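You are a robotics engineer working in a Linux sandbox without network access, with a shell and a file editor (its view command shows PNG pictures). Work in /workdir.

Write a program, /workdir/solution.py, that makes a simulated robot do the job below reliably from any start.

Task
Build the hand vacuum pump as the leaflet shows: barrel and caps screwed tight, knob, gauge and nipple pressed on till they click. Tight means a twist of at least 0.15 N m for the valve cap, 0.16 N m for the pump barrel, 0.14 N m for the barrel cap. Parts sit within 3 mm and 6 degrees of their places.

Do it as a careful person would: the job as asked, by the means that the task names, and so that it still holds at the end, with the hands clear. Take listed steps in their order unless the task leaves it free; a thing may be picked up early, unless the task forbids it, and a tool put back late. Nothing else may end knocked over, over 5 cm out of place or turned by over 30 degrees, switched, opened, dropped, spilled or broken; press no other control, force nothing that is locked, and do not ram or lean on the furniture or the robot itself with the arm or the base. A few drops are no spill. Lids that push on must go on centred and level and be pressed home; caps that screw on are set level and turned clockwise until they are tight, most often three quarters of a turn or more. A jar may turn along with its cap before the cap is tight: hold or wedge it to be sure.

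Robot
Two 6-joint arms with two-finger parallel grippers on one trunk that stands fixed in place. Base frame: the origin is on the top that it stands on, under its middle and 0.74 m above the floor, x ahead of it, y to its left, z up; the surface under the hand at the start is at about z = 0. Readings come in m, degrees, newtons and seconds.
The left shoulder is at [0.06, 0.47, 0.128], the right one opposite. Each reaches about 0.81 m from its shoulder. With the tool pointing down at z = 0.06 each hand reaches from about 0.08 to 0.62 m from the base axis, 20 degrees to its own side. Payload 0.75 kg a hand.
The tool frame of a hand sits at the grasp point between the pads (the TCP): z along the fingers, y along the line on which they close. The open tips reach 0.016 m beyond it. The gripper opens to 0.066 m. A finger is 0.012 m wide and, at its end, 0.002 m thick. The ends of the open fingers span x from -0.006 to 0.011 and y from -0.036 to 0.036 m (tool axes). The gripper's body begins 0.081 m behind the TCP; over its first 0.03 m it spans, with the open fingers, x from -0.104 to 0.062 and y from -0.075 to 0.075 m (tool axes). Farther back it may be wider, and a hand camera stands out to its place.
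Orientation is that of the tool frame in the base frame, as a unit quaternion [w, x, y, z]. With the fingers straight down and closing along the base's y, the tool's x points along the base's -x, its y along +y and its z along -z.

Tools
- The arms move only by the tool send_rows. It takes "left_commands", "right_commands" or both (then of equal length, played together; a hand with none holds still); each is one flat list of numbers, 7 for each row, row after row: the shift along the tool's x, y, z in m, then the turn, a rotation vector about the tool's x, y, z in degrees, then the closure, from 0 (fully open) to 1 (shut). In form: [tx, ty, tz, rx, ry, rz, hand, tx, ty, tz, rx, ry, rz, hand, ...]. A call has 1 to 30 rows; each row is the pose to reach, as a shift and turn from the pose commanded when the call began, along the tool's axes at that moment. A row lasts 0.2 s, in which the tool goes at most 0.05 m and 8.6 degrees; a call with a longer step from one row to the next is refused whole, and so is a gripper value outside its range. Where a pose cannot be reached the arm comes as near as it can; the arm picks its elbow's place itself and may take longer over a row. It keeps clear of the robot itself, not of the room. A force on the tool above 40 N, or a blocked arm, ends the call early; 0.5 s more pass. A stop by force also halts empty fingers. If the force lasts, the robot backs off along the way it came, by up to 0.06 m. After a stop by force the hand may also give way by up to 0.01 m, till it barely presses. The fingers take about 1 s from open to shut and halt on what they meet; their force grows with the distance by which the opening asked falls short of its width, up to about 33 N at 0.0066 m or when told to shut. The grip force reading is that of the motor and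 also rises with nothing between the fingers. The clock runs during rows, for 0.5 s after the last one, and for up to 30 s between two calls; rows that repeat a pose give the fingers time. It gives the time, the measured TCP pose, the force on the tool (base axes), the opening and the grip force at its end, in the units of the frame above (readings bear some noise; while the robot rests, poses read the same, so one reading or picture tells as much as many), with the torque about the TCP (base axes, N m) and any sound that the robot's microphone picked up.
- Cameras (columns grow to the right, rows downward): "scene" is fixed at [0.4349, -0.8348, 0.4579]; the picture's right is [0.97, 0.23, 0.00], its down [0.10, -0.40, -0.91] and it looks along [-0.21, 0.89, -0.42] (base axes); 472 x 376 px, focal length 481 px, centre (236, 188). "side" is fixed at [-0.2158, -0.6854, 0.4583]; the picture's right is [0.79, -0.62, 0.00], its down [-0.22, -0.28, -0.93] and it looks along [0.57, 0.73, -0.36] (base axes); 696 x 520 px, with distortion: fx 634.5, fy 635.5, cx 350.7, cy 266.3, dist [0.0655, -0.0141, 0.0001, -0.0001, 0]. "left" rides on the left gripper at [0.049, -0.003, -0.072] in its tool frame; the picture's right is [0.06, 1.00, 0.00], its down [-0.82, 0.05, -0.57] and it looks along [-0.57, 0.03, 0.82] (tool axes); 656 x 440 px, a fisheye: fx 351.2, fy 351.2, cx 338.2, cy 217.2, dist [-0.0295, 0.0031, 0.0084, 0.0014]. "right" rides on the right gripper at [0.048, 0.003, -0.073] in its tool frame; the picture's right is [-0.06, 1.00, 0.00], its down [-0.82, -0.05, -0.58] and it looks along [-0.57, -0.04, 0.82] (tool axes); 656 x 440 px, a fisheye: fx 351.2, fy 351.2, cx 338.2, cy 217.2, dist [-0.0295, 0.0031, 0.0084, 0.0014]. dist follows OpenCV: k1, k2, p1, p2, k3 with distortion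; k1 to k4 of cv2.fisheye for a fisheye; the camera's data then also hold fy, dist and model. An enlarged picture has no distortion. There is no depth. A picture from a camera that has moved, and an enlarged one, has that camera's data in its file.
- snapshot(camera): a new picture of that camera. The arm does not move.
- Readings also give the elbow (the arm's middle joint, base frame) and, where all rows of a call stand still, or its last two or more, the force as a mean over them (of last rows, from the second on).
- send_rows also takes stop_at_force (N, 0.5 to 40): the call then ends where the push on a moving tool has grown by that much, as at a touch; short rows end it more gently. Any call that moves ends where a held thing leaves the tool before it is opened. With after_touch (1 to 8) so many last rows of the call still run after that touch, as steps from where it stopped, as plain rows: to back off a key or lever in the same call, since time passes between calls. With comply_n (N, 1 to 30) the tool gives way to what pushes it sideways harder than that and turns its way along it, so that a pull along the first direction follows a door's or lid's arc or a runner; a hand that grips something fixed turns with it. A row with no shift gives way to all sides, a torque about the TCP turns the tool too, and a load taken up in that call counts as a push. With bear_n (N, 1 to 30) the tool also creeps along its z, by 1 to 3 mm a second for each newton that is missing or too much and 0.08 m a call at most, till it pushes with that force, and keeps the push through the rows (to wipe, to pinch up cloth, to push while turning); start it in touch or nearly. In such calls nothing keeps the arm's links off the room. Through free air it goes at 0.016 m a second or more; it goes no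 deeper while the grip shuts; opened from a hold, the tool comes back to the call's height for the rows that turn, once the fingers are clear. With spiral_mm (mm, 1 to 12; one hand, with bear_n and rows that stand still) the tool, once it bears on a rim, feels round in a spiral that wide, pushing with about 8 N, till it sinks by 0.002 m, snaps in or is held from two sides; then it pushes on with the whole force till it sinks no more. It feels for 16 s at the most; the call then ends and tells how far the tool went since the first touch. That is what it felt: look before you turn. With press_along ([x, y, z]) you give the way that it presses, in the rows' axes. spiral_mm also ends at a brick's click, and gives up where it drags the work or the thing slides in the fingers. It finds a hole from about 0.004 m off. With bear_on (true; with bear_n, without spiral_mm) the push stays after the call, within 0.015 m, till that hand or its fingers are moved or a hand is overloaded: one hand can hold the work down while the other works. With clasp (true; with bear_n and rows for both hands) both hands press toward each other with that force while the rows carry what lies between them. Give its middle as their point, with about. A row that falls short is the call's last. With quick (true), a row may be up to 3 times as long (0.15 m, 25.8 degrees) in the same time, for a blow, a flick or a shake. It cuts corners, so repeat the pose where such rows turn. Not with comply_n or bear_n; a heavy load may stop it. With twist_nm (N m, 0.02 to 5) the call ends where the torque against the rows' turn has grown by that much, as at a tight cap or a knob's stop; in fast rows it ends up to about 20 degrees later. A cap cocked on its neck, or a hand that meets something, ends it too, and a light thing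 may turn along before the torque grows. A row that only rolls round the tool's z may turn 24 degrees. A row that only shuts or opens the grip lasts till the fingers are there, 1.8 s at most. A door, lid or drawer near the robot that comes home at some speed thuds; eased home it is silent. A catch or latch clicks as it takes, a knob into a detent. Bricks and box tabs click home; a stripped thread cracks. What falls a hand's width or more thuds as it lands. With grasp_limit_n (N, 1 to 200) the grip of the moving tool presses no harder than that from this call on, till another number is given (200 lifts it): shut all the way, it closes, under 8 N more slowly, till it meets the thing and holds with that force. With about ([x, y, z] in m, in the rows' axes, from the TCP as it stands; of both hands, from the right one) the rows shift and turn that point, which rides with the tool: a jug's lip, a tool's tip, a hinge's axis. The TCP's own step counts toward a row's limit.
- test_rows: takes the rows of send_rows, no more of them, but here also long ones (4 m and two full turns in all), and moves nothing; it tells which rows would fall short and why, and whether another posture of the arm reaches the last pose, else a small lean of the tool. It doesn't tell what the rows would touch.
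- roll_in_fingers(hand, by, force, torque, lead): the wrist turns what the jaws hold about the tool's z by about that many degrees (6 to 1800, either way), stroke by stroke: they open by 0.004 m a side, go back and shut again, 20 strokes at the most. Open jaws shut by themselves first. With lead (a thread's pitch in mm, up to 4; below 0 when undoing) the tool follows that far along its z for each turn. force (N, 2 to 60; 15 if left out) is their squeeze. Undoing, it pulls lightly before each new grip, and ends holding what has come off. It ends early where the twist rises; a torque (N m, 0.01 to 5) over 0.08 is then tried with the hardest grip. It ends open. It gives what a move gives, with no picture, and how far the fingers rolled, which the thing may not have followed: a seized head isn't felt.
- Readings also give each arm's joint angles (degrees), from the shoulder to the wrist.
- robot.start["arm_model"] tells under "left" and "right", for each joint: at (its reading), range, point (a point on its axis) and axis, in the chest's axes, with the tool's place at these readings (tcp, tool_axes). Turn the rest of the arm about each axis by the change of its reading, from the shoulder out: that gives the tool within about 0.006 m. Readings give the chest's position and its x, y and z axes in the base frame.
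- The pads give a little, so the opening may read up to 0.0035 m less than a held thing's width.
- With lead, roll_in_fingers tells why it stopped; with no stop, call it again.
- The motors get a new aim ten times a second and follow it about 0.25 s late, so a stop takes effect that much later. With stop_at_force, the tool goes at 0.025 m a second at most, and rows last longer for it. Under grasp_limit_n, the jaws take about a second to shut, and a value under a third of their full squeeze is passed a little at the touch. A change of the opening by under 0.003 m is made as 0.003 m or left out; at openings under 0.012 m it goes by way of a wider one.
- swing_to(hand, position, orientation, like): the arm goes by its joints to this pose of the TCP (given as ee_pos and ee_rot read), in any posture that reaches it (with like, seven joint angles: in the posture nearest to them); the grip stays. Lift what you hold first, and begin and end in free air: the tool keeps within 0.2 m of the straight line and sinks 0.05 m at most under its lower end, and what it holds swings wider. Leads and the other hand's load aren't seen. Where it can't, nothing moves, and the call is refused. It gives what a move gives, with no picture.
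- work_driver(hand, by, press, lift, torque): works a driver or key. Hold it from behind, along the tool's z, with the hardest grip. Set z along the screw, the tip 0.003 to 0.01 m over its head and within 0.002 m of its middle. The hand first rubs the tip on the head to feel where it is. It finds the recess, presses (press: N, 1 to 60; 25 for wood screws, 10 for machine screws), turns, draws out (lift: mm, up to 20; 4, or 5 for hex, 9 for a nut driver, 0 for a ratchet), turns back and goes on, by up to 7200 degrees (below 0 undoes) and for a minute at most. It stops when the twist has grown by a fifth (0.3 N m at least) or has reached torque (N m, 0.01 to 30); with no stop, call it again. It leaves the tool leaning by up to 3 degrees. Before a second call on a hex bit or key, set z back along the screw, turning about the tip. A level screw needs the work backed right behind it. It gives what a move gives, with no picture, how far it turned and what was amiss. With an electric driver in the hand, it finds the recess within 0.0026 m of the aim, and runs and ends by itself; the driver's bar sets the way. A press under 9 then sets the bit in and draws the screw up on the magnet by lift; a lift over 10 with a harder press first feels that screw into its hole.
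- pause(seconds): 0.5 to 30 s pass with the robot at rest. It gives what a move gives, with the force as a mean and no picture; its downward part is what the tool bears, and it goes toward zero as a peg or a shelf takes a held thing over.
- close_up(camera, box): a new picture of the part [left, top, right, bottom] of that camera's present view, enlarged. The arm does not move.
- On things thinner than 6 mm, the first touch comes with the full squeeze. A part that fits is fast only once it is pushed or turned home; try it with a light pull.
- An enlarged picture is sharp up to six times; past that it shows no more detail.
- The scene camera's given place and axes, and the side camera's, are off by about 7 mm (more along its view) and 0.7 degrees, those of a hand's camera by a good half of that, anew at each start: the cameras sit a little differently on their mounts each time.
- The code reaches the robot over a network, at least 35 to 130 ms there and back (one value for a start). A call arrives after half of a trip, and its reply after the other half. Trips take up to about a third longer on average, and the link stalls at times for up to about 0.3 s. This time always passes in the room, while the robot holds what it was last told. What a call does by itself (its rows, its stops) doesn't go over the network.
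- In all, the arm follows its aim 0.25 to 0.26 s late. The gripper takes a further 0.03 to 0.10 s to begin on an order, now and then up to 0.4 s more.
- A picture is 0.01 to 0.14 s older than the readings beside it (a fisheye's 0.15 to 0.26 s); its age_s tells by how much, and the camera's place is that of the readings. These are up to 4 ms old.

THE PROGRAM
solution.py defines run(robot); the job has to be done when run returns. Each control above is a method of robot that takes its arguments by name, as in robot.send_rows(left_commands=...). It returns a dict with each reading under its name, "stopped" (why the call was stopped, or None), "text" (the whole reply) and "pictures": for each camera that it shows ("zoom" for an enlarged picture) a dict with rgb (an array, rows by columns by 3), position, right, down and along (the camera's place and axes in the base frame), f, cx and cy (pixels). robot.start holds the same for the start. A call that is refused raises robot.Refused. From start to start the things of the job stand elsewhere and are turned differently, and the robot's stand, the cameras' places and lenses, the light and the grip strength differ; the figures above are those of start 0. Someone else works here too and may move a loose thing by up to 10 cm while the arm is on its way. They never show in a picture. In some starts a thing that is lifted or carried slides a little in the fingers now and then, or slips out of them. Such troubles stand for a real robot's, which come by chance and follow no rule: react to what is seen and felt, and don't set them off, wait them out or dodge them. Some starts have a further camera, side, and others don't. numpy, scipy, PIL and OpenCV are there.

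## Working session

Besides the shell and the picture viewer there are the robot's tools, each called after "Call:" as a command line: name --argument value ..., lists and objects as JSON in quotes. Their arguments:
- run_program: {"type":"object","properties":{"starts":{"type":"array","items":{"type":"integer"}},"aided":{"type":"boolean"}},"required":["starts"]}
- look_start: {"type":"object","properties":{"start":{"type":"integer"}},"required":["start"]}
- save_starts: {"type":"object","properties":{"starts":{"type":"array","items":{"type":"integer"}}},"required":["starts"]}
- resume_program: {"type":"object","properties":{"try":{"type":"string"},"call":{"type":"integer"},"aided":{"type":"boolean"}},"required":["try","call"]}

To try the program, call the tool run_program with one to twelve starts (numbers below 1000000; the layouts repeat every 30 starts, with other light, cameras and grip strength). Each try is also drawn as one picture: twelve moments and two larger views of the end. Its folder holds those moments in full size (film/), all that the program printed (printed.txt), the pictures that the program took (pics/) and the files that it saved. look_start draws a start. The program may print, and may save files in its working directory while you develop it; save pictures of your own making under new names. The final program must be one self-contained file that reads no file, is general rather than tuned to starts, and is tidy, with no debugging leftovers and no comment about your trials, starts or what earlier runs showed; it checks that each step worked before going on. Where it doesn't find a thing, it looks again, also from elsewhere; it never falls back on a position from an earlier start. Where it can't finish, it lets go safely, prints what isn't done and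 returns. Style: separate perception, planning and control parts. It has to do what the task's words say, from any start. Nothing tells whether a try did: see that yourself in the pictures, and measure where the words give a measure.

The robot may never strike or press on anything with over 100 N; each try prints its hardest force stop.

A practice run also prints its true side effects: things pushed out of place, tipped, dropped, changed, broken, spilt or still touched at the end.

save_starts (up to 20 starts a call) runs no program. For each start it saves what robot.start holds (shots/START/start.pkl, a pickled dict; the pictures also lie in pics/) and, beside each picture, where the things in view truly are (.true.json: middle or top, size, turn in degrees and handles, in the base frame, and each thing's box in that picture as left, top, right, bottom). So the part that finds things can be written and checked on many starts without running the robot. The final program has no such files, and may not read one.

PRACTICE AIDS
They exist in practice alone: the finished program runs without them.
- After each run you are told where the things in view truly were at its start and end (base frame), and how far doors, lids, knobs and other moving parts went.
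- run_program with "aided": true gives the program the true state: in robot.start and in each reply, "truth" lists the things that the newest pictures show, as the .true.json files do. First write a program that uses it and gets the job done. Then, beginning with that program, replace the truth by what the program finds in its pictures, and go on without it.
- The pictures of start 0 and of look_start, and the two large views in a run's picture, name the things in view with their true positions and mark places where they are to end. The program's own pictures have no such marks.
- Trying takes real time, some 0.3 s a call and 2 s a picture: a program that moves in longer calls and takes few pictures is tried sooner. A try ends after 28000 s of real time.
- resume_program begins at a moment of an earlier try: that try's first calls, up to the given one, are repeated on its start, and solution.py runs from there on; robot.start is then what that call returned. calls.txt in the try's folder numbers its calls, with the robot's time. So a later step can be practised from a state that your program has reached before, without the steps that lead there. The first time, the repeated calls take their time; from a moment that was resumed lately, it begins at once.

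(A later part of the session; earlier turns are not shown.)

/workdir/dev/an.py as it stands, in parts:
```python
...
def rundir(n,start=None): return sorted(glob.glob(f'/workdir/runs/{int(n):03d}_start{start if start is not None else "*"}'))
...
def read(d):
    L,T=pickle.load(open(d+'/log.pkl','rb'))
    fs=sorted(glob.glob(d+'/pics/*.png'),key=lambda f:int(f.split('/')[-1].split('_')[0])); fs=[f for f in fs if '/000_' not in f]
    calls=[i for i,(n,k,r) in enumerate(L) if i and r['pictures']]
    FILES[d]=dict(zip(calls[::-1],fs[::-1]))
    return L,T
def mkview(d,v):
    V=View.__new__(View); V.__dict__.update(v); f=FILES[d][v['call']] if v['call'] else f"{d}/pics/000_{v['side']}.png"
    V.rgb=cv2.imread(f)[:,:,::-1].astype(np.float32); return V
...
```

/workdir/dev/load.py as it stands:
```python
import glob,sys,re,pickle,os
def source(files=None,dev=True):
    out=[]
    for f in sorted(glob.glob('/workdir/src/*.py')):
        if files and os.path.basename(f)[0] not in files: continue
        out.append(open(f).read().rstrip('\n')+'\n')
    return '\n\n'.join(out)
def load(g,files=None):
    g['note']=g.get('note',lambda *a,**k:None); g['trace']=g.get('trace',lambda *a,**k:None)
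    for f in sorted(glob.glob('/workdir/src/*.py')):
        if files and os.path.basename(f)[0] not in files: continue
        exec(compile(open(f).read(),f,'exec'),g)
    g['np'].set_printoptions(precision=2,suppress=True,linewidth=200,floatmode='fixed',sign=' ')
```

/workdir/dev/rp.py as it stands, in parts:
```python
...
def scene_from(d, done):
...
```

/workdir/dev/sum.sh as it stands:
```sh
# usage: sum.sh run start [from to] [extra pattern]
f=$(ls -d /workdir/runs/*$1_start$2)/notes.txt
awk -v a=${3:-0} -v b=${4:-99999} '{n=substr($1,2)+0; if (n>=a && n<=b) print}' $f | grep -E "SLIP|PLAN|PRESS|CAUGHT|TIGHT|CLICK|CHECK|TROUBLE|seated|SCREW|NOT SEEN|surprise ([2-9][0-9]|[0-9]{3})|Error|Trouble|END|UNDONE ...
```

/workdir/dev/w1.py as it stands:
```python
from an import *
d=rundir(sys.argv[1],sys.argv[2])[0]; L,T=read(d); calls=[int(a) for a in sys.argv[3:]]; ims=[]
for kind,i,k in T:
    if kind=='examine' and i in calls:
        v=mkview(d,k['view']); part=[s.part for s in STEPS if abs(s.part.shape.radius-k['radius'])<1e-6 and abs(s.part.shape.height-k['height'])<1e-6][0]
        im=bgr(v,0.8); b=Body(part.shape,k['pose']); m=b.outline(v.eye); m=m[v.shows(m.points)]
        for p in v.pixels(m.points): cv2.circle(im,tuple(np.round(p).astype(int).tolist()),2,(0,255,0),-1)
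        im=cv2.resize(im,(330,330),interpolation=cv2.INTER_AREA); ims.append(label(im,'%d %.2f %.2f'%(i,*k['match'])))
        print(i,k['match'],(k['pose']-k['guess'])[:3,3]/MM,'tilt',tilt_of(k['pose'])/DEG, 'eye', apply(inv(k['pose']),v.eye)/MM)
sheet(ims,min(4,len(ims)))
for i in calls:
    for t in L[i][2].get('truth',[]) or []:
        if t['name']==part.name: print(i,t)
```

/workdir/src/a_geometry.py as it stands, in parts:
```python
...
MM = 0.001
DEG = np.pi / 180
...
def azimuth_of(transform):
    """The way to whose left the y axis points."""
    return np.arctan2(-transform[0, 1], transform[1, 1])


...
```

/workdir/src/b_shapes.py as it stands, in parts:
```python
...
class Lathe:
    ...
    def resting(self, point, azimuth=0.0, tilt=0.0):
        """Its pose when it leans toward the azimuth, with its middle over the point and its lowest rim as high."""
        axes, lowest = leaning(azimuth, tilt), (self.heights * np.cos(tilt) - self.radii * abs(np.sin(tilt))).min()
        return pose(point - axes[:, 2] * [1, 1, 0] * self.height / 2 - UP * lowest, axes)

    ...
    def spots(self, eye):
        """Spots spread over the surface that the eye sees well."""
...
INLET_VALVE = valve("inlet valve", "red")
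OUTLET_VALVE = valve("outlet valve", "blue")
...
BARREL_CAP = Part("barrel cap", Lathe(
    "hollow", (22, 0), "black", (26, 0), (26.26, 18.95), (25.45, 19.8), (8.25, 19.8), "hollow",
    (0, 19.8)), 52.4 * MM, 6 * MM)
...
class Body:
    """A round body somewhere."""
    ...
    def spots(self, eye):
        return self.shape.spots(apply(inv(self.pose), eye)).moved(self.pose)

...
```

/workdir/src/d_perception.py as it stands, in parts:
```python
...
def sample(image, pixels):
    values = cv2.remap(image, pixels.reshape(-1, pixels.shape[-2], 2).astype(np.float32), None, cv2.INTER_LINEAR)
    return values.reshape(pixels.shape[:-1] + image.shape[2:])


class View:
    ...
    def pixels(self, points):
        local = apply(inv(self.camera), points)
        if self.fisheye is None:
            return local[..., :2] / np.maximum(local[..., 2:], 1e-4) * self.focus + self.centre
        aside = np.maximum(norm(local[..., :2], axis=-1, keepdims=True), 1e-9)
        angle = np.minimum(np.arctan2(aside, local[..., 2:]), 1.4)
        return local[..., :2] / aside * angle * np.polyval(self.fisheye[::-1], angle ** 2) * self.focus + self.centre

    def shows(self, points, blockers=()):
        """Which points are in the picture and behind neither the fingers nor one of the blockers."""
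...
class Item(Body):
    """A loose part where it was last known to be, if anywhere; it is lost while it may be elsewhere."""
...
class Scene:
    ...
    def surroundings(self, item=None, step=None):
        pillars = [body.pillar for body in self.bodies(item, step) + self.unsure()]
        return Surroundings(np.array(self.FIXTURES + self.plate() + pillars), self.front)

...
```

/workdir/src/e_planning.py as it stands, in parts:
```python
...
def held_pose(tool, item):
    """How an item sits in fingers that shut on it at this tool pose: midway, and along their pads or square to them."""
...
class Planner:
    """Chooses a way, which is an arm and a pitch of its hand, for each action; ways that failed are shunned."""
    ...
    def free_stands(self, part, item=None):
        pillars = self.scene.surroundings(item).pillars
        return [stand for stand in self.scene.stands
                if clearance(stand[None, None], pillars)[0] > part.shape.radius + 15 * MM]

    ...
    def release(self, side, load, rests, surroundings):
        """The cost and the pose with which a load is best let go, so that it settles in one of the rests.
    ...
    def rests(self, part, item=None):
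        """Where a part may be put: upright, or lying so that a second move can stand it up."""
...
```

Call:
run_program --starts '[165,168,170,171]' --aided true

```text
start 165: the program ran to its end; ended at 2808 s after 1873 calls; force stops 0; side effects: none; picture: runs/039_start165/film.png
truly, at the start (base frame, m): pump foot middle [0.38, -0.082, 0.018], turned -156.0 degrees; air filter middle [0.27, 0.142, 0.017], turned -90.0 degrees; inlet valve middle [0.358, 0.142, 0.017], turned -90.0 degrees; outlet valve middle [0.446, 0.142, 0.017], turned -90.0 degrees; piston spring middle [0.263, -0.29, 0.025], turned -89.0 degrees; piston middle [0.439, -0.287, 0.041], turned -89.0 degrees; valve cap middle [0.154, 0.21, 0.015], turned -113.0 degrees; valve cap middle [0.358, 0.238, 0.019], turned -90.0 degrees; pump barrel middle [0.44, -0.383, 0.049], turned -89.0 degrees; barrel cap middle [0.352, -0.384, 0.014], turned -89.0 degrees; pump knob middle [0.351, -0.288, 0.021], turned -89.0 degrees; vacuum gauge middle [0.264, -0.386, 0.019], turned -89.0 degrees; hose nipple middle [0.446, 0.238, 0.021], turned -90.0 degrees; pump valve tray middle [0.37, 0.19, 0.006], turned -90.0 degrees; pump barrel tray middle [0.363, -0.336, 0.006], turned -89.0 degrees; hand pump leaflet middle [0.627, 0.21, 0.133], turned -90.0 degrees
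truly, at the end (base frame, m): pump foot middle [0.38, -0.082, 0.018], turned -156.0 degrees; air filter middle [0.273, 0.138, 0.017], turned -90.0 degrees; inlet valve middle [0.452, -0.076, 0.031], turned -64.0 degrees; outlet valve middle [0.357, 0.142, 0.011], turned 108.0 degrees; piston spring middle [0.263, -0.29, 0.025], turned -89.0 degrees; piston middle [0.439, -0.287, 0.041], turned -89.0 degrees; valve cap middle [0.154, 0.21, 0.015], turned -113.0 degrees; valve cap middle [0.361, 0.234, 0.019], turned -90.0 degrees; pump barrel middle [0.44, -0.383, 0.049], turned -89.0 degrees; barrel cap middle [0.352, -0.384, 0.014], turned -89.0 degrees; pump knob middle [0.351, -0.288, 0.021], turned -89.0 degrees; vacuum gauge middle [0.264, -0.386, 0.019], turned -89.0 degrees; hose nipple middle [0.449, 0.235, 0.021], turned -90.0 degrees; pump barrel tray middle [0.363, -0.336, 0.006], turned -89.0 degrees; dishcloth middle [0.322, -0.671, 0.018], its own corners [[0.313, -0.583, 0.003], [0.255, -0.706, 0.001], [0.365, -0.766, 0.001], [0.408, -0.557, 0.001]], 29% lying open; pump valve tray middle [0.373, 0.186, 0.006], turned -90.0 degrees
Stopped, since the outlet valve didn't stay in its place.  Not done: outlet valve, valve cap, valve cap, air filter, piston spring, pump barrel, piston, barrel cap, pump knob, hose nipple, vacuum gauge.

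start 168: the program ran to its end; ended at 1621 s after 1102 calls; force stops 0; side effects: none; picture: runs/039_start168/film.png
truly, at the start (base frame, m): pump foot middle [0.325, -0.05, 0.018], turned 117.0 degrees; air filter middle [0.263, 0.145, 0.017], turned -88.0 degrees; inlet valve middle [0.351, 0.148, 0.017], turned -88.0 degrees; outlet valve middle [0.439, 0.15, 0.017], turned -88.0 degrees; piston spring middle [0.27, -0.282, 0.025], turned -90.0 degrees; piston middle [0.446, -0.282, 0.041], turned -90.0 degrees; valve cap middle [0.23, 0.247, 0.019], turned -32.0 degrees; valve cap middle [0.349, 0.244, 0.019], turned -88.0 degrees; pump barrel middle [0.446, -0.378, 0.049], turned -90.0 degrees; barrel cap middle [0.358, -0.378, 0.014], turned -90.0 degrees; pump knob middle [0.358, -0.282, 0.021], turned -90.0 degrees; vacuum gauge middle [0.27, -0.378, 0.019], turned -90.0 degrees; hose nipple middle [0.437, 0.246, 0.021], turned -88.0 degrees; pump valve tray middle [0.362, 0.196, 0.006], turned -88.0 degrees; pump barrel tray middle [0.37, -0.33, 0.006], turned -90.0 degrees; hand pump leaflet middle [0.627, 0.21, 0.133], turned -90.0 degrees
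truly, at the end (base frame, m): pump foot middle [0.325, -0.05, 0.018], turned 117.0 degrees; air filter middle [0.309, -0.059, 0.031], turned -85.0 degrees; inlet valve middle [0.336, -0.121, 0.031], turned -66.0 degrees; outlet valve middle [0.273, -0.001, 0.031], turned -95.0 degrees; piston spring middle [0.309, -0.059, 0.055], turned 161.0 degrees; piston middle [0.308, -0.059, 0.113], turned -73.0 degrees; valve cap middle [0.274, 0.0, 0.034], turned -58.0 degrees; valve cap middle [0.336, -0.121, 0.034], turned 16.0 degrees; pump barrel middle [0.308, -0.059, 0.063], turned -28.0 degrees; barrel cap middle [0.308, -0.059, 0.106], turned -79.0 degrees; pump knob middle [0.308, -0.059, 0.153], turned -84.0 degrees; vacuum gauge middle [0.34, 0.003, 0.039], turned 9.0 degrees; hose nipple middle [0.376, -0.067, 0.042], turned -136.0 degrees; pump barrel tray middle [0.37, -0.33, 0.006], turned -90.0 degrees; dishcloth middle [0.323, -0.67, 0.018], its own corners [[0.313, -0.583, 0.003], [0.255, -0.706, 0.001], [0.365, -0.766, 0.001], [0.408, -0.556, 0.001]], 29% lying open; pump valve tray middle [0.362, 0.199, 0.006], turned -89.0 degrees

start 170: the program ran to its end; ended at 2444 s after 1733 calls; force stops 0; side effects: none; picture: runs/039_start170/film.png
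truly, at the start (base frame, m): pump foot middle [0.291, -0.002, 0.018], turned 153.0 degrees; air filter middle [0.22, 0.192, 0.017], turned -90.0 degrees; inlet valve middle [0.308, 0.192, 0.017], turned -90.0 degrees; outlet valve middle [0.396, 0.192, 0.017], turned -90.0 degrees; piston spring middle [0.22, -0.232, 0.025], turned -90.0 degrees; piston middle [0.396, -0.232, 0.041], turned -90.0 degrees; valve cap middle [0.12, 0.252, 0.015], turned -125.0 degrees; valve cap middle [0.308, 0.288, 0.019], turned -90.0 degrees; pump barrel middle [0.396, -0.328, 0.049], turned -90.0 degrees; barrel cap middle [0.308, -0.328, 0.014], turned -90.0 degrees; pump knob middle [0.308, -0.232, 0.021], turned -90.0 degrees; vacuum gauge middle [0.22, -0.328, 0.019], turned -90.0 degrees; hose nipple middle [0.396, 0.288, 0.021], turned -90.0 degrees; pump valve tray middle [0.32, 0.24, 0.006], turned -90.0 degrees; hand pump leaflet middle [0.582, 0.27, 0.133], turned -90.0 degrees; pump barrel tray middle [0.32, -0.28, 0.006], turned -90.0 degrees
truly, at the end (base frame, m): pump foot middle [0.291, -0.002, 0.018], turned 153.0 degrees; air filter middle [0.227, 0.179, 0.017], turned -89.0 degrees; inlet valve middle [0.302, 0.196, 0.012], turned 162.0 degrees; outlet valve middle [0.403, 0.181, 0.017], turned -89.0 degrees; piston spring middle [0.22, -0.232, 0.025], turned -90.0 degrees; piston middle [0.396, -0.232, 0.041], turned -90.0 degrees; valve cap middle [0.12, 0.252, 0.015], turned -125.0 degrees; valve cap middle [0.314, 0.276, 0.019], turned -89.0 degrees; pump barrel middle [0.396, -0.328, 0.049], turned -90.0 degrees; barrel cap middle [0.308, -0.328, 0.014], turned -90.0 degrees; pump knob middle [0.308, -0.232, 0.021], turned -90.0 degrees; vacuum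 gauge middle [0.22, -0.328, 0.019], turned -90.0 degrees; hose nipple middle [0.402, 0.277, 0.021], turned -89.0 degrees; dishcloth middle [0.272, -0.621, 0.018], its own corners [[0.263, -0.533, 0.003], [0.205, -0.656, 0.001], [0.315, -0.716, 0.001], [0.358, -0.507, 0.001]], 29% lying open; pump barrel tray middle [0.32, -0.28, 0.006], turned -90.0 degrees; pump valve tray middle [0.326, 0.228, 0.006], turned -89.0 degrees
Stopped, since the inlet valve didn't stay in its place.  Not done: inlet valve, outlet valve, valve cap, valve cap, air filter, piston spring, pump barrel, piston, barrel cap, pump knob, hose nipple, vacuum gauge.

start 171: the program ran to its end; ended at 1394 s after 953 calls; force stops 0; side effects: none; picture: runs/039_start171/film.png
truly, at the start (base frame, m): pump foot middle [0.335, -0.101, 0.018], turned 2.0 degrees; air filter middle [0.268, 0.088, 0.017], turned -90.0 degrees; inlet valve middle [0.356, 0.088, 0.017], turned -90.0 degrees; outlet valve middle [0.444, 0.088, 0.017], turned -90.0 degrees; piston spring middle [0.27, -0.332, 0.025], turned -90.0 degrees; piston middle [0.446, -0.332, 0.041], turned -90.0 degrees; valve cap middle [0.268, 0.184, 0.019], turned -90.0 degrees; valve cap middle [0.356, 0.184, 0.019], turned -90.0 degrees; pump barrel middle [0.446, -0.428, 0.049], turned -90.0 degrees; barrel cap middle [0.358, -0.428, 0.014], turned -90.0 degrees; pump knob middle [0.358, -0.332, 0.021], turned -90.0 degrees; vacuum gauge middle [0.27, -0.428, 0.019], turned -90.0 degrees; hose nipple middle [0.444, 0.184, 0.021], turned -90.0 degrees; pump valve tray middle [0.368, 0.136, 0.006], turned -90.0 degrees; pump barrel tray middle [0.37, -0.38, 0.006], turned -90.0 degrees; hand pump leaflet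 middle [0.627, 0.16, 0.133], turned -90.0 degrees
truly, at the end (base frame, m): pump foot middle [0.335, -0.101, 0.018], turned 2.0 degrees; air filter middle [0.334, -0.082, 0.031], turned -83.0 degrees; inlet valve middle [0.266, -0.081, 0.031], turned -126.0 degrees; outlet valve middle [0.402, -0.076, 0.031], turned -123.0 degrees; piston spring middle [0.334, -0.083, 0.055], turned -121.0 degrees; piston middle [0.334, -0.082, 0.113], turned -106.0 degrees; valve cap middle [0.402, -0.076, 0.034], turned -78.0 degrees; valve cap middle [0.266, -0.081, 0.034], turned 80.0 degrees; pump barrel middle [0.334, -0.082, 0.063], turned -74.0 degrees; barrel cap middle [0.322, -0.228, 0.01], turned 105.0 degrees; pump knob middle [0.357, -0.331, 0.021], turned -90.0 degrees; vacuum gauge middle [0.27, -0.428, 0.019], turned -90.0 degrees; hose nipple middle [0.444, 0.184, 0.021], turned -90.0 degrees; pump barrel tray middle [0.37, -0.38, 0.006], turned -90.0 degrees; dishcloth middle [0.323, -0.72, 0.018], its own corners [[0.313, -0.633, 0.003], [0.255, -0.756, 0.001], [0.365, -0.816, 0.001], [0.408, -0.606, 0.001]], 29% lying open; pump valve tray middle [0.368, 0.136, 0.006], turned -90.0 degrees
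Stopped, since the barrel cap wasn't where it had been.  Not done: barrel cap, pump knob, hose nipple, vacuum gauge.
```

```bash
cd /workdir; for s in 165 170; do echo == $s; W=200 sh dev/sum.sh 39 $s 0 9999 'TROUBLE|PLAN|SLIP|gripped' | head -24; done; echo == 171;  W=200 sh dev/sum.sh 39 171 700 9999 'TROUBLE|PLAN|SLIP|gripped|confirm|stray|illusion' | tail -50
```

```text
== 165
[100] PLAN inlet valve left cost 1.3 pitch 30 take -87 give -64
[114] gripped inlet valve 13.5
[128] seated inlet valve 17.3 rest 18.0 attempt 0
[134] CHECK inlet valve match 0.93 [0.56 -0.21 -0.31] tilt 0.0 TRUE inlet valve [5.00 3.00 -0.00] z 18 tilt 0
[134] PLAN outlet valve left cost 1.2 pitch 30 take -70 give -66
[147] gripped outlet valve 13.5
[150] SLIP outlet valve 5 [0.391, 0.0297, 0.0804]
[150] TROUBLE the outlet valve slipped out of the fingers
[157] PLAN outlet valve left cost 2.2 pitch 23 take 7 release [347.52 140.61 11.78] tilt 91
[170] gripped outlet valve 13.5
[186] PLAN outlet valve left cost 2.0 pitch -2 take 18 release [347.52 140.61 11.57] tilt 90
[199] gripped outlet valve 13.5
[218] PLAN outlet valve left cost 2.0 pitch -2 take 18 release [347.52 140.61 11.57] tilt 90
[231] gripped outlet valve 13.5
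[249] PLAN outlet valve left cost 2.0 pitch -2 take 18 release [347.52 140.61 11.57] tilt 90
[262] gripped outlet valve 13.5
[280] PLAN outlet valve left cost 2.0 pitch -2 take 18 release [347.52 140.61 11.57] tilt 90
[293] gripped outlet valve 13.5
[306] TROUBLE the outlet valve didn't stay in its place
[311] PLAN outlet valve left cost 2.0 pitch 6 take -162 release [347.52 140.61 11.50] tilt 89
[324] gripped outlet valve 13.5
[342] PLAN outlet valve left cost 2.0 pitch 6 take -162 release [347.52 140.61 11.50] tilt 89
[355] gripped outlet valve 13.5
[373] PLAN outlet valve left cost 2.0 pitch 6 take -163 release [347.52 140.61 11.50] tilt 89
== 170
[104] PLAN inlet valve left cost 0.6 pitch -15 take -49 give 168
[118] gripped inlet valve 13.3
[121] SLIP inlet valve 19 [0.3225, -0.0161, 0.0984]
[121] TROUBLE the inlet valve slipped out of the fingers
[138] TROUBLE no arm can stand the inlet valve up
[145] PLAN inlet valve left cost 4.6 pitch -28 take 80 ENDS release [306.00 206.69 11.53] tilt 90
[158] gripped inlet valve 24.8
[176] PLAN inlet valve left cost 2.0 pitch -2 take -108 release [306.00 206.69 11.55] tilt 90
[189] gripped inlet valve 13.6
[209] PLAN inlet valve left cost 2.0 pitch -2 take -108 release [306.00 206.69 11.53] tilt 90
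[222] gripped inlet valve 13.6
[240] PLAN inlet valve left cost 2.0 pitch -2 take -107 release [306.00 206.69 11.55] tilt 90
[253] gripped inlet valve 13.6
[271] PLAN inlet valve left cost 2.0 pitch -2 take -108 release [306.00 206.69 11.55] tilt 90
[284] gripped inlet valve 13.6
[297] TROUBLE the inlet valve didn't stay in its place
[303] PLAN inlet valve left cost 2.0 pitch -11 take -106 release [306.00 206.69 11.49] tilt 89
[316] gripped inlet valve 13.6
[337] PLAN inlet valve left cost 2.0 pitch 6 take -108 release [306.00 206.69 11.95] tilt 91
[350] gripped inlet valve 13.4
[368] PLAN inlet valve left cost 2.0 pitch 6 take 68 release [306.00 206.69 11.49] tilt 89
[381] gripped inlet valve 13.4
[399] PLAN inlet valve left cost 2.0 pitch 6 take 71 release [306.00 206.69 11.49] tilt 89
[412] gripped inlet valve 13.6
== 171
[808] TROUBLE the barrel cap wasn't where it had been
[813] stray barrel cap match 0.81 212 [327.56 -224.01 9.66] [-0.01 -0.00 1.00] TRUE barrel cap [6.00 4.00 -0.00] z 0 tilt 180
[813] stray barrel cap match 0.83 281 [328.08 -223.70 8.55] [0.01 0.00 -1.00] TRUE barrel cap [6.00 4.00 -1.00] z 0 tilt 180
[817] PLAN barrel cap right cost 3.1 pitch 40 take 180 release [261.40 86.54 31.81] tilt 95
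[822] confirm barrel cap match 0.49 [-0.97 -0.91 -0.27] [326.12 -225.46 19.53] tilt 179.9 TRUE barrel cap [4.00 3.00 -0.00] z 0 tilt 180
[826] confirm barrel cap match 0.30 [-0.11 -0.23 0.22] [326.42 -225.70 20.02] tilt 180.0 TRUE barrel cap [4.00 2.00 0.00] z 0 tilt 180
[826] TROUBLE the barrel cap wasn't where it had been
[831] stray barrel cap match 0.81 211 [327.68 -223.98 9.83] [-0.01 0.00 1.00] TRUE barrel cap [6.00 4.00 -0.00] z 0 tilt 180
[831] stray barrel cap match 0.83 281 [328.09 -223.74 8.78] [0.01 0.01 -1.00] TRUE barrel cap [6.00 4.00 -1.00] z 0 tilt 180
[835] PLAN barrel cap right cost 3.1 pitch 40 take 180 release [348.50 89.28 31.81] tilt 95
[840] confirm barrel cap match 0.51 [-1.10 -0.97 0.05] [326.16 -225.42 19.85] tilt 179.9 TRUE barrel cap [4.00 3.00 -0.00] z 0 tilt 180
[844] confirm barrel cap match 0.29 [0.29 -0.16 -0.01] [326.43 -225.58 19.84] tilt 180.0 TRUE barrel cap [4.00 2.00 -0.00] z 0 tilt 180
[844] TROUBLE the barrel cap wasn't where it had been
[849] stray barrel cap match 0.80 211 [327.64 -224.12 9.75] [-0.01 0.00 1.00] TRUE barrel cap [6.00 4.00 -0.00] z 0 tilt 180
[849] stray barrel cap match 0.83 281 [328.04 -223.81 8.68] [0.01 0.00 -1.00] TRUE barrel cap [6.00 4.00 -1.00] z 0 tilt 180
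[853] PLAN barrel cap right cost 3.1 pitch 40 take 180 release [348.50 89.28 31.81] tilt 95
[858] confirm barrel cap match 0.51 [-0.89 -0.95 0.11] [326.25 -225.53 19.91] tilt 179.9 TRUE barrel cap [4.00 2.00 0.00] z 0 tilt 180
[862] confirm barrel cap match 0.29 [0.11 0.12 -0.10] [326.34 -225.42 19.81] tilt 180.0 TRUE barrel cap [4.00 3.00 -0.00] z 0 tilt 180
[862] TROUBLE the barrel cap wasn't where it had been
[867] stray barrel cap match 0.81 212 [327.90 -223.94 9.41] [-0.01 -0.00 1.00] TRUE barrel cap [6.00 4.00 -1.00] z 0 tilt 180
[867] stray barrel cap match 0.91 281 [328.50 -223.33 7.55] [-0.00 0.00 -1.00] TRUE barrel cap [6.00 5.00 -2.00] z 0 tilt 180
[869] PLAN barrel cap right cost 3.1 pitch 40 take 180 release [348.50 89.28 31.81] tilt 95
[874] confirm barrel cap match 0.51 [-0.82 -0.77 -0.13] [325.98 -225.60 19.67] tilt 179.9 TRUE barrel cap [4.00 2.00 -0.00] z 0 tilt 180
[878] confirm barrel cap match 0.29 [0.00 0.14 0.10] [326.16 -225.46 19.90] tilt 180.0 TRUE barrel cap [4.00 3.00 0.00] z 0 tilt 180
[878] TROUBLE the barrel cap wasn't where it had been
[883] stray barrel cap match 0.81 210 [327.82 -224.06 9.65] [-0.01 -0.00 1.00] TRUE barrel cap [6.00 4.00 -0.00] z 0 tilt 180
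[883] stray barrel cap match 0.91 282 [328.33 -223.51 7.86] [-0.00 0.00 -1.00] TRUE barrel cap [6.00 4.00 -2.00] z 0 tilt 180
[887] PLAN barrel cap right cost 3.1 pitch 40 take 180 release [348.50 89.28 31.81] tilt 95
[892] confirm barrel cap match 0.53 [-0.58 -0.66 -0.06] [326.25 -225.48 19.74] tilt 179.9 TRUE barrel cap [4.00 3.00 -0.00] z 0 tilt 180
[896] confirm barrel cap match 0.27 [0.14 -0.08 0.13] [326.47 -225.56 19.93] tilt 180.0 TRUE barrel cap [4.00 2.00 0.00] z 0 tilt 180
[896] TROUBLE the barrel cap wasn't where it had been
[901] stray barrel cap match 0.81 210 [327.88 -224.04 9.53] [-0.01 0.00 1.00] TRUE barrel cap [6.00 4.00 -0.00] z 0 tilt 180
[901] stray barrel cap match 0.84 282 [328.11 -223.87 8.73] [0.01 0.01 -1.00] TRUE barrel cap [6.00 4.00 -1.00] z 0 tilt 180
[905] PLAN barrel cap right cost 3.1 pitch 40 take 180 release [348.50 89.28 31.81] tilt 95
[910] confirm barrel cap match 0.52 [-0.89 -0.79 -0.01] [326.36 -225.41 19.79] tilt 179.9 TRUE barrel cap [4.00 3.00 -0.00] z 0 tilt 180
[914] confirm barrel cap match 0.30 [-0.03 -0.08 0.10] [326.33 -225.48 19.90] tilt 180.0 TRUE barrel cap [4.00 3.00 0.00] z 0 tilt 180
[914] TROUBLE the barrel cap wasn't where it had been
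[919] stray barrel cap match 0.81 212 [327.56 -224.05 9.61] [-0.01 0.00 1.00] TRUE barrel cap [6.00 4.00 -0.00] z 0 tilt 180
[919] stray barrel cap match 0.85 281 [327.97 -223.75 8.51] [0.01 0.00 -1.00] TRUE barrel cap [6.00 4.00 -1.00] z 0 tilt 180
[925] PLAN barrel cap right cost 3.1 pitch 40 take 180 release [348.50 89.28 31.81] tilt 95
[930] confirm barrel cap match 0.51 [-0.79 -1.01 -0.01] [326.16 -225.64 19.79] tilt 179.9 TRUE barrel cap [4.00 2.00 -0.00] z 0 tilt 180
[934] confirm barrel cap match 0.27 [0.30 -0.12 0.15] [326.45 -225.76 19.95] tilt 180.0 TRUE barrel cap [4.00 2.00 0.00] z 0 tilt 180
[934] TROUBLE the barrel cap wasn't where it had been
[939] stray barrel cap match 0.81 211 [327.90 -223.99 9.72] [-0.01 0.00 1.00] TRUE barrel cap [6.00 4.00 -0.00] z 0 tilt 180
[939] stray barrel cap match 0.83 282 [328.27 -223.76 8.76] [0.01 0.00 -1.00] TRUE barrel cap [6.00 4.00 -1.00] z 0 tilt 180
[943] PLAN barrel cap right cost 3.1 pitch 40 take 180 release [348.50 89.28 31.81] tilt 95
[948] confirm barrel cap match 0.53 [-1.21 -0.99 -0.10] [326.22 -225.49 19.70] tilt 179.9 TRUE barrel cap [4.00 3.00 -0.00] z 0 tilt 180
[952] confirm barrel cap match 0.33 [0.01 0.07 0.21] [326.36 -225.41 20.01] tilt 179.9 TRUE barrel cap [4.00 3.00 0.00] z 0 tilt 180
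[952] TROUBLE the barrel cap wasn't where it had been
[953] END real 1590 s, cpu 275 s, sim 1393.9
```

```bash
cd /workdir/dev; python3 w1.py 39 171 813 822 826 867; cat > rp4.py <<'EOF'
from rp import *
for start,done,part,p,az in [(165,1,OUTLET_VALVE,(357,142,4),18),(170,0,INLET_VALVE,(302,196,4),-108)]:
  for flip in (0,180):
    sc=scene_from(rundir(39,start)[0],done); sc.front=sorted(s[0] for s in sc.stands)[-2]+0.03
    sc.items=[i for i in sc.items if i.part is not part]
    it=Item(part.shape,part.shape.resting(np.array(p)*MM,(az+flip)*DEG,part.lying),part); sc.items.append(it)
    pl=Planner(sc,None); rests=list(pl.rests(part,it))
    print(start,flip,'free',np.array(pl.free_stands(part,it))/MM)
    print('onward',[np.round(r[2],1) for r in rests if r[1]])
    takes=sorted(pl.takes(it),key=lambda t:t.cost)
    for k,t in enumerate(takes):
        if abs(t.way[1])>35*DEG and t.cost<3:
            load=replace(it,pose=held_pose(t.grip,it))
            c,r=pl.release(t.way[0],load,[r for r in rests if r[1]==0],sc.surroundings(it))
            print('  rank',k,t.way[0],'%.0f'%(t.way[1]/DEG),'az %.0f'%(azimuth_of(t.grip)/DEG),'play',t.part.play,'take %.2f'%t.cost,'release %.2f'%c)
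EOF
python3 rp4.py
```

```text
813 [np.float64(0.826405888644724), np.float64(0.751462586482616)] [ 2.17  2.48 -5.35] tilt 179.3602199114191 eye [ 132.24 -115.71 -175.74]
822 [np.float64(0.491868532631127), np.float64(0.627791338182333)] [-0.97  0.59 -0.27] tilt 179.9005701301504 eye [-113.92   -3.82  -62.63]
826 [np.float64(0.2998455360011701), np.float64(0.37849883339488666)] [-0.11 -0.23  0.22] tilt 179.96927877515185 eye [-98.72  -4.71 -43.95]
867 [np.float64(0.9147496664166743), np.float64(0.7784316409368334)] [ 3.57  3.31 -6.35] tilt 179.89872572516126 eye [ 134.33 -117.24 -174.23]
813 {'name': 'barrel cap', 'centre': [0.322, -0.228, 0.01], 'size': [0.052, 0.052, 0.02], 'yaw': 105.0, 'tilt': 180, 'foot_top_z': [0.0, 0.02]}
822 {'name': 'barrel cap', 'centre': [0.322, -0.228, 0.01], 'size': [0.052, 0.052, 0.02], 'yaw': 105.0, 'tilt': 180, 'foot_top_z': [0.0, 0.02]}
826 {'name': 'barrel cap', 'centre': [0.322, -0.228, 0.01], 'size': [0.052, 0.052, 0.02], 'yaw': 105.0, 'tilt': 180, 'foot_top_z': [0.0, 0.02]}
867 {'name': 'barrel cap', 'centre': [0.322, -0.228, 0.01], 'size': [0.052, 0.052, 0.02], 'yaw': 105.0, 'tilt': 180, 'foot_top_z': [0.0, 0.02]}
165 0 free [[ 358.00  142.00    4.00]
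 [ 446.00  142.00    4.00]
 [ 415.00   43.00    4.00]
 [ 356.00  151.00    4.00]]
onward [array([ 2.10,  2.00,  2.30,  3.00,  5.10,  5.10,  5.40,   inf,   inf,  3.00,  5.00,  4.00,  2.60,  2.30,  2.00,  2.00,   inf,   inf,   inf,   inf]), array([  inf,   inf,  4.90,  5.40,  8.50,  5.10,  3.20,   inf,   inf,   inf,  2.00,  2.00,  2.00,  2.00,   inf,   inf,   inf,   inf,   inf,   inf]), array([  inf,   inf,   inf,  2.00,  2.00,  2.00,  2.50,   inf,   inf,  2.00,  2.00,  2.30,  3.50,   inf,  4.10,  3.60,  3.00,   inf,   inf,   inf]), array([ 2.00,  2.00,  3.20,  3.40,  5.50,  5.30,  4.20,   inf,   inf,  2.60,  5.00,  5.00,  2.40,  2.70,  2.00,  2.00,   inf,   inf,   inf,   inf])]
  rank 15 left -36 az -162 play 0.016 take 0.08 release inf
  rank 16 left 40 az -162 play 0.016 take 0.10 release 3.18
  rank 33 left -36 az -162 play 0.016 take 0.48 release inf
  rank 34 left 40 az -162 play 0.016 take 0.50 release 3.18
  rank 65 left -36 az -162 play 0.016 take 0.83 release inf
  rank 66 left -36 az 18 play 0.016 take 0.84 release 1.14
  rank 67 left 40 az -162 play 0.016 take 0.85 release 3.15
  rank 70 left -36 az 18 play 0.016 take 1.24 release 1.14
  rank 71 left -36 az 18 play 0.016 take 1.44 release 1.14
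  rank 88 left -36 az -162 play 0.007 take 2.08 release inf
  rank 89 left 40 az -162 play 0.007 take 2.10 release 3.18
  rank 106 left -36 az -162 play 0.007 take 2.48 release inf
  rank 107 left 40 az -162 play 0.007 take 2.50 release 3.18
  rank 138 left -36 az -162 play 0.007 take 2.83 release inf
  rank 139 left -36 az 18 play 0.007 take 2.84 release 1.14
  rank 140 left 40 az -162 play 0.007 take 2.85 release 3.15
165 180 free [[ 358.00  142.00    4.00]
 [ 446.00  142.00    4.00]
 [ 415.00   43.00    4.00]
 [ 356.00  151.00    4.00]]
onward [array([ 2.10,  2.00,  2.30,  3.00,  5.10,  5.10,  5.40,   inf,   inf,  3.00,  5.00,  4.00,  2.60,  2.30,  2.00,  2.00,   inf,   inf,   inf,   inf]), array([  inf,   inf,  4.90,  5.40,  8.50,  5.10,  3.20,   inf,   inf,   inf,  2.00,  2.00,  2.00,  2.00,   inf,   inf,   inf,   inf,   inf,   inf]), array([  inf,   inf,   inf,  2.00,  2.00,  2.00,  2.50,   inf,   inf,  2.00,  2.00,  2.30,  3.50,   inf,  4.10,  3.60,  3.00,   inf,   inf,   inf]), array([ 2.00,  2.00,  3.20,  3.40,  5.50,  5.30,  4.20,   inf,   inf,  2.60,  5.00,  5.00,  2.40,  2.70,  2.00,  2.00,   inf,   inf,   inf,   inf])]
  rank 15 left -36 az -162 play 0.016 take 0.08 release 1.14
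  rank 16 left 40 az -162 play 0.016 take 0.10 release inf
  rank 17 left -36 az 18 play 0.016 take 0.33 release inf
  rank 34 left -36 az -162 play 0.016 take 0.48 release 1.14
  rank 35 left 40 az -162 play 0.016 take 0.50 release inf
  rank 50 left -36 az 18 play 0.016 take 0.73 release inf
  rank 67 left -36 az -162 play 0.016 take 0.83 release 1.14
  rank 68 left 40 az -162 play 0.016 take 0.85 release inf
  rank 71 left -36 az 18 play 0.016 take 1.00 release inf
  rank 73 left 40 az 18 play 0.016 take 1.92 release 3.18
  rank 89 left -36 az -162 play 0.007 take 2.08 release 1.14
  rank 90 left 40 az -162 play 0.007 take 2.10 release inf
  rank 91 left 40 az 18 play 0.016 take 2.32 release 3.18
  rank 92 left -36 az 18 play 0.007 take 2.33 release inf
  rank 109 left -36 az -162 play 0.007 take 2.48 release 1.14
  rank 110 left 40 az -162 play 0.007 take 2.50 release inf
  rank 122 left 40 az 18 play 0.016 take 2.57 release 3.15
  rank 126 left -36 az 18 play 0.007 take 2.73 release inf
  rank 143 left -36 az -162 play 0.007 take 2.83 release 1.14
  rank 144 left 40 az -162 play 0.007 take 2.85 release inf
  rank 147 left -36 az 18 play 0.007 take 3.00 release inf
170 0 free [[ 308.00  192.00    4.00]]
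onward [array([  inf,  2.00,  3.20,  3.40,  5.50,  5.30,  4.10,   inf,   inf,  2.60,  5.10,  5.10,  2.40,  2.80,  2.00,  2.00,  2.30,  5.00,  6.40,   inf])]
  rank 13 left -36 az 72 play 0.016 take 0.08 release inf
  rank 16 left 40 az 72 play 0.016 take 0.23 release 3.18
  rank 17 right 40 az 72 play 0.016 take 0.23 release 3.61
  rank 31 left -36 az 72 play 0.016 take 0.48 release inf
  rank 47 left 40 az 72 play 0.016 take 0.63 release 3.18
  rank 48 right 40 az 72 play 0.016 take 0.63 release 3.61
  rank 58 left -36 az -18 play 0.016 take 0.77 release inf
  rank 66 left -36 az 72 play 0.016 take 0.83 release inf
  rank 67 left -36 az 162 play 0.016 take 0.86 release inf
  rank 70 left 40 az 72 play 0.016 take 0.93 release 3.22
  rank 71 right 40 az 72 play 0.016 take 0.93 release 3.57
  rank 73 left 40 az -18 play 0.016 take 1.26 release inf
  rank 76 left -36 az -108 play 0.016 take 1.52 release 1.14
  rank 77 left -36 az -108 play 0.016 take 1.92 release 1.14
  rank 92 left -36 az 72 play 0.007 take 2.08 release inf
  rank 93 left 40 az 72 play 0.007 take 2.10 release 3.18
  rank 94 right 40 az 72 play 0.007 take 2.10 release 3.61
  rank 96 left -36 az -108 play 0.016 take 2.26 release 1.14
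  rank 111 left -36 az 72 play 0.007 take 2.48 release inf
  rank 112 left 40 az 72 play 0.007 take 2.50 release 3.18
  rank 113 right 40 az 72 play 0.007 take 2.50 release 3.61
  rank 137 left -36 az -18 play 0.007 take 2.77 release inf
  rank 138 left 40 az 162 play 0.016 take 2.77 release inf
  rank 146 left -36 az 72 play 0.007 take 2.83 release inf
  rank 147 left 40 az 72 play 0.007 take 2.85 release 3.22
  rank 148 right 40 az 72 play 0.007 take 2.85 release 3.57
  rank 149 left -36 az 162 play 0.007 take 2.86 release inf
170 180 free [[ 308.00  192.00    4.00]]
onward [array([  inf,  2.00,  3.20,  3.40,  5.50,  5.30,  4.10,   inf,   inf,  2.60,  5.10,  5.10,  2.40,  2.80,  2.00,  2.00,  2.30,  5.00,  6.40,   inf])]
  rank 13 left -36 az 72 play 0.016 take 0.10 release 1.14
  rank 16 left 40 az 72 play 0.016 take 0.32 release inf
  rank 17 right 40 az 72 play 0.016 take 0.36 release inf
  rank 31 left -36 az 72 play 0.016 take 0.50 release 1.14
  rank 47 left 40 az 72 play 0.016 take 0.72 release inf
  rank 57 right 40 az 72 play 0.016 take 0.76 release inf
  rank 58 left -36 az -18 play 0.016 take 0.77 release inf
  rank 66 left -36 az 72 play 0.016 take 0.83 release 1.14
  rank 67 left -36 az 162 play 0.016 take 0.86 release inf
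  rank 71 left 40 az 72 play 0.016 take 1.00 release inf
  rank 72 right 40 az 72 play 0.016 take 1.05 release inf
  rank 73 left 40 az -18 play 0.016 take 1.26 release inf
  rank 90 left -36 az 72 play 0.007 take 2.10 release 1.14
  rank 91 left 40 az 72 play 0.007 take 2.12 release inf
  rank 93 right 40 az 72 play 0.007 take 2.20 release inf
  rank 108 left -36 az 72 play 0.007 take 2.50 release 1.14
  rank 117 left 40 az 72 play 0.007 take 2.52 release inf
  rank 123 right 40 az 72 play 0.007 take 2.60 release inf
  rank 134 left -36 az -18 play 0.007 take 2.77 release inf
  rank 135 left 40 az 162 play 0.016 take 2.77 release inf
  rank 143 left -36 az 72 play 0.007 take 2.83 release 1.14
  rank 144 left 40 az 72 play 0.007 take 2.85 release inf
  rank 145 left -36 az 162 play 0.007 take 2.86 release inf
  rank 148 right 40 az 72 play 0.007 take 2.96 release inf
```

View /workdir/dev/img/a.png

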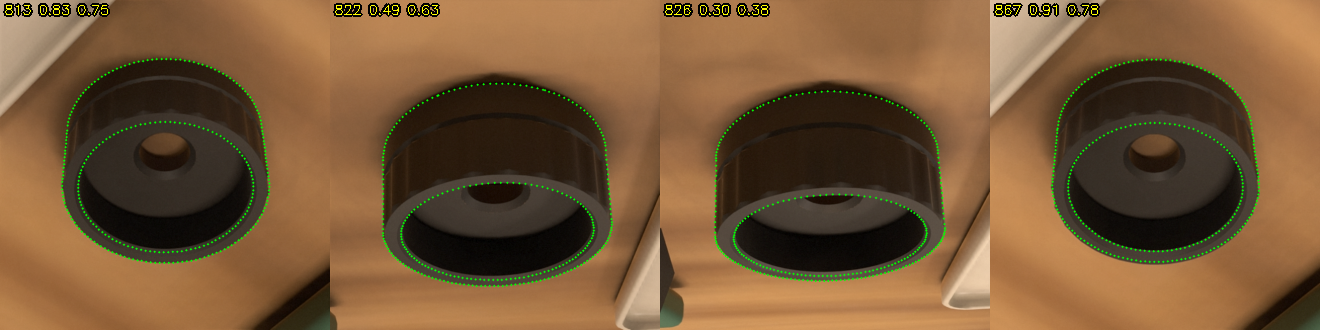

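```bash
cd /workdir/dev; cat > c9.py <<'EOF'
from an import *
d=rundir(39,171)[0]; L,T=read(d)
for kind,i,k in T:
    if kind=='resemblance' and i in (813,822,826,867): print(i,k)
    if kind=='examine' and i in (822,826):
        v=mkview(d,k['view']); b=Body(BARREL_CAP.shape,k['pose']); s=b.spots(v.eye); s=s[v.shows(s.points)]
        rgb=sample(v.rgb,v.pixels(s.points)[None])[0]; t=rgb.sum(1)
        print('tint',np.percentile((rgb[:,0]-2*rgb[:,1]+rgb[:,2])/(t+24),[10,50,90]),'warm',np.percentile((rgb[:,0]-rgb[:,2])/(t+24),[10,50,90]),'bright',np.percentile(t/3,[10,50,90]))
        print('table',v.rgb[20:60,20:200].mean((0,1)))
EOF
python3 c9.py; cat lg.py | head -30
```

```text
813 {'edges': np.float64(0.8496659348213007), 'colours': np.float32(0.53494346)}
813 {'edges': np.float64(0.8636768404310413), 'colours': np.float32(0.4785406)}
822 {'edges': np.float64(0.833632396698666), 'colours': np.float32(0.32451677)}
822 {'edges': np.float64(0.8448450286133125), 'colours': np.float32(0.40869653)}
tint [ 0.00  0.02  0.06] warm [ 0.11  0.27  0.30] bright [ 14.21  17.00  50.09]
table [ 170.01  112.07   63.38]
826 {'edges': np.float64(0.8456917586521859), 'colours': np.float32(0.1950061)}
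826 {'edges': np.float64(0.8801318035699658), 'colours': np.float32(0.23652636)}
tint [ 0.00  0.03  0.05] warm [ 0.11  0.26  0.30] bright [ 15.05  17.22  54.71]
table [ 153.07   99.48   56.35]
867 {'edges': np.float64(0.9147496664166743), 'colours': np.float32(0.57167083)}
867 {'edges': np.float64(0.8689254603675749), 'colours': np.float32(0.49272054)}
from an import *
d=rundir(sys.argv[1],sys.argv[2])[0]; L,T=read(d); side=sys.argv[5]
for i in range(int(sys.argv[3]),int(sys.argv[4])):
    n,k,r=L[i]
    if side+'_ee_pos' not in r: print(i,n); continue
    w,x,y,z=r[side+'_ee_rot']; t=pose(r[side+'_ee_pos'],Rotation.from_quat([x,y,z,w]).as_matrix())
    print(i,n,len(k.get(side+'_commands',[]))//7,'t %.1f'%r['time_s'],t[:3,3]/MM,'az %.1f'%(azimuth_of(t)/DEG),'F',r[side+'_force'],'T',r[side+'_torque'],'w %.1f'%(r[side+'_gripper_width']/MM),r[side+'_grasp_force'],str(r['stopped'])[:0],r.get('heard',''))
```

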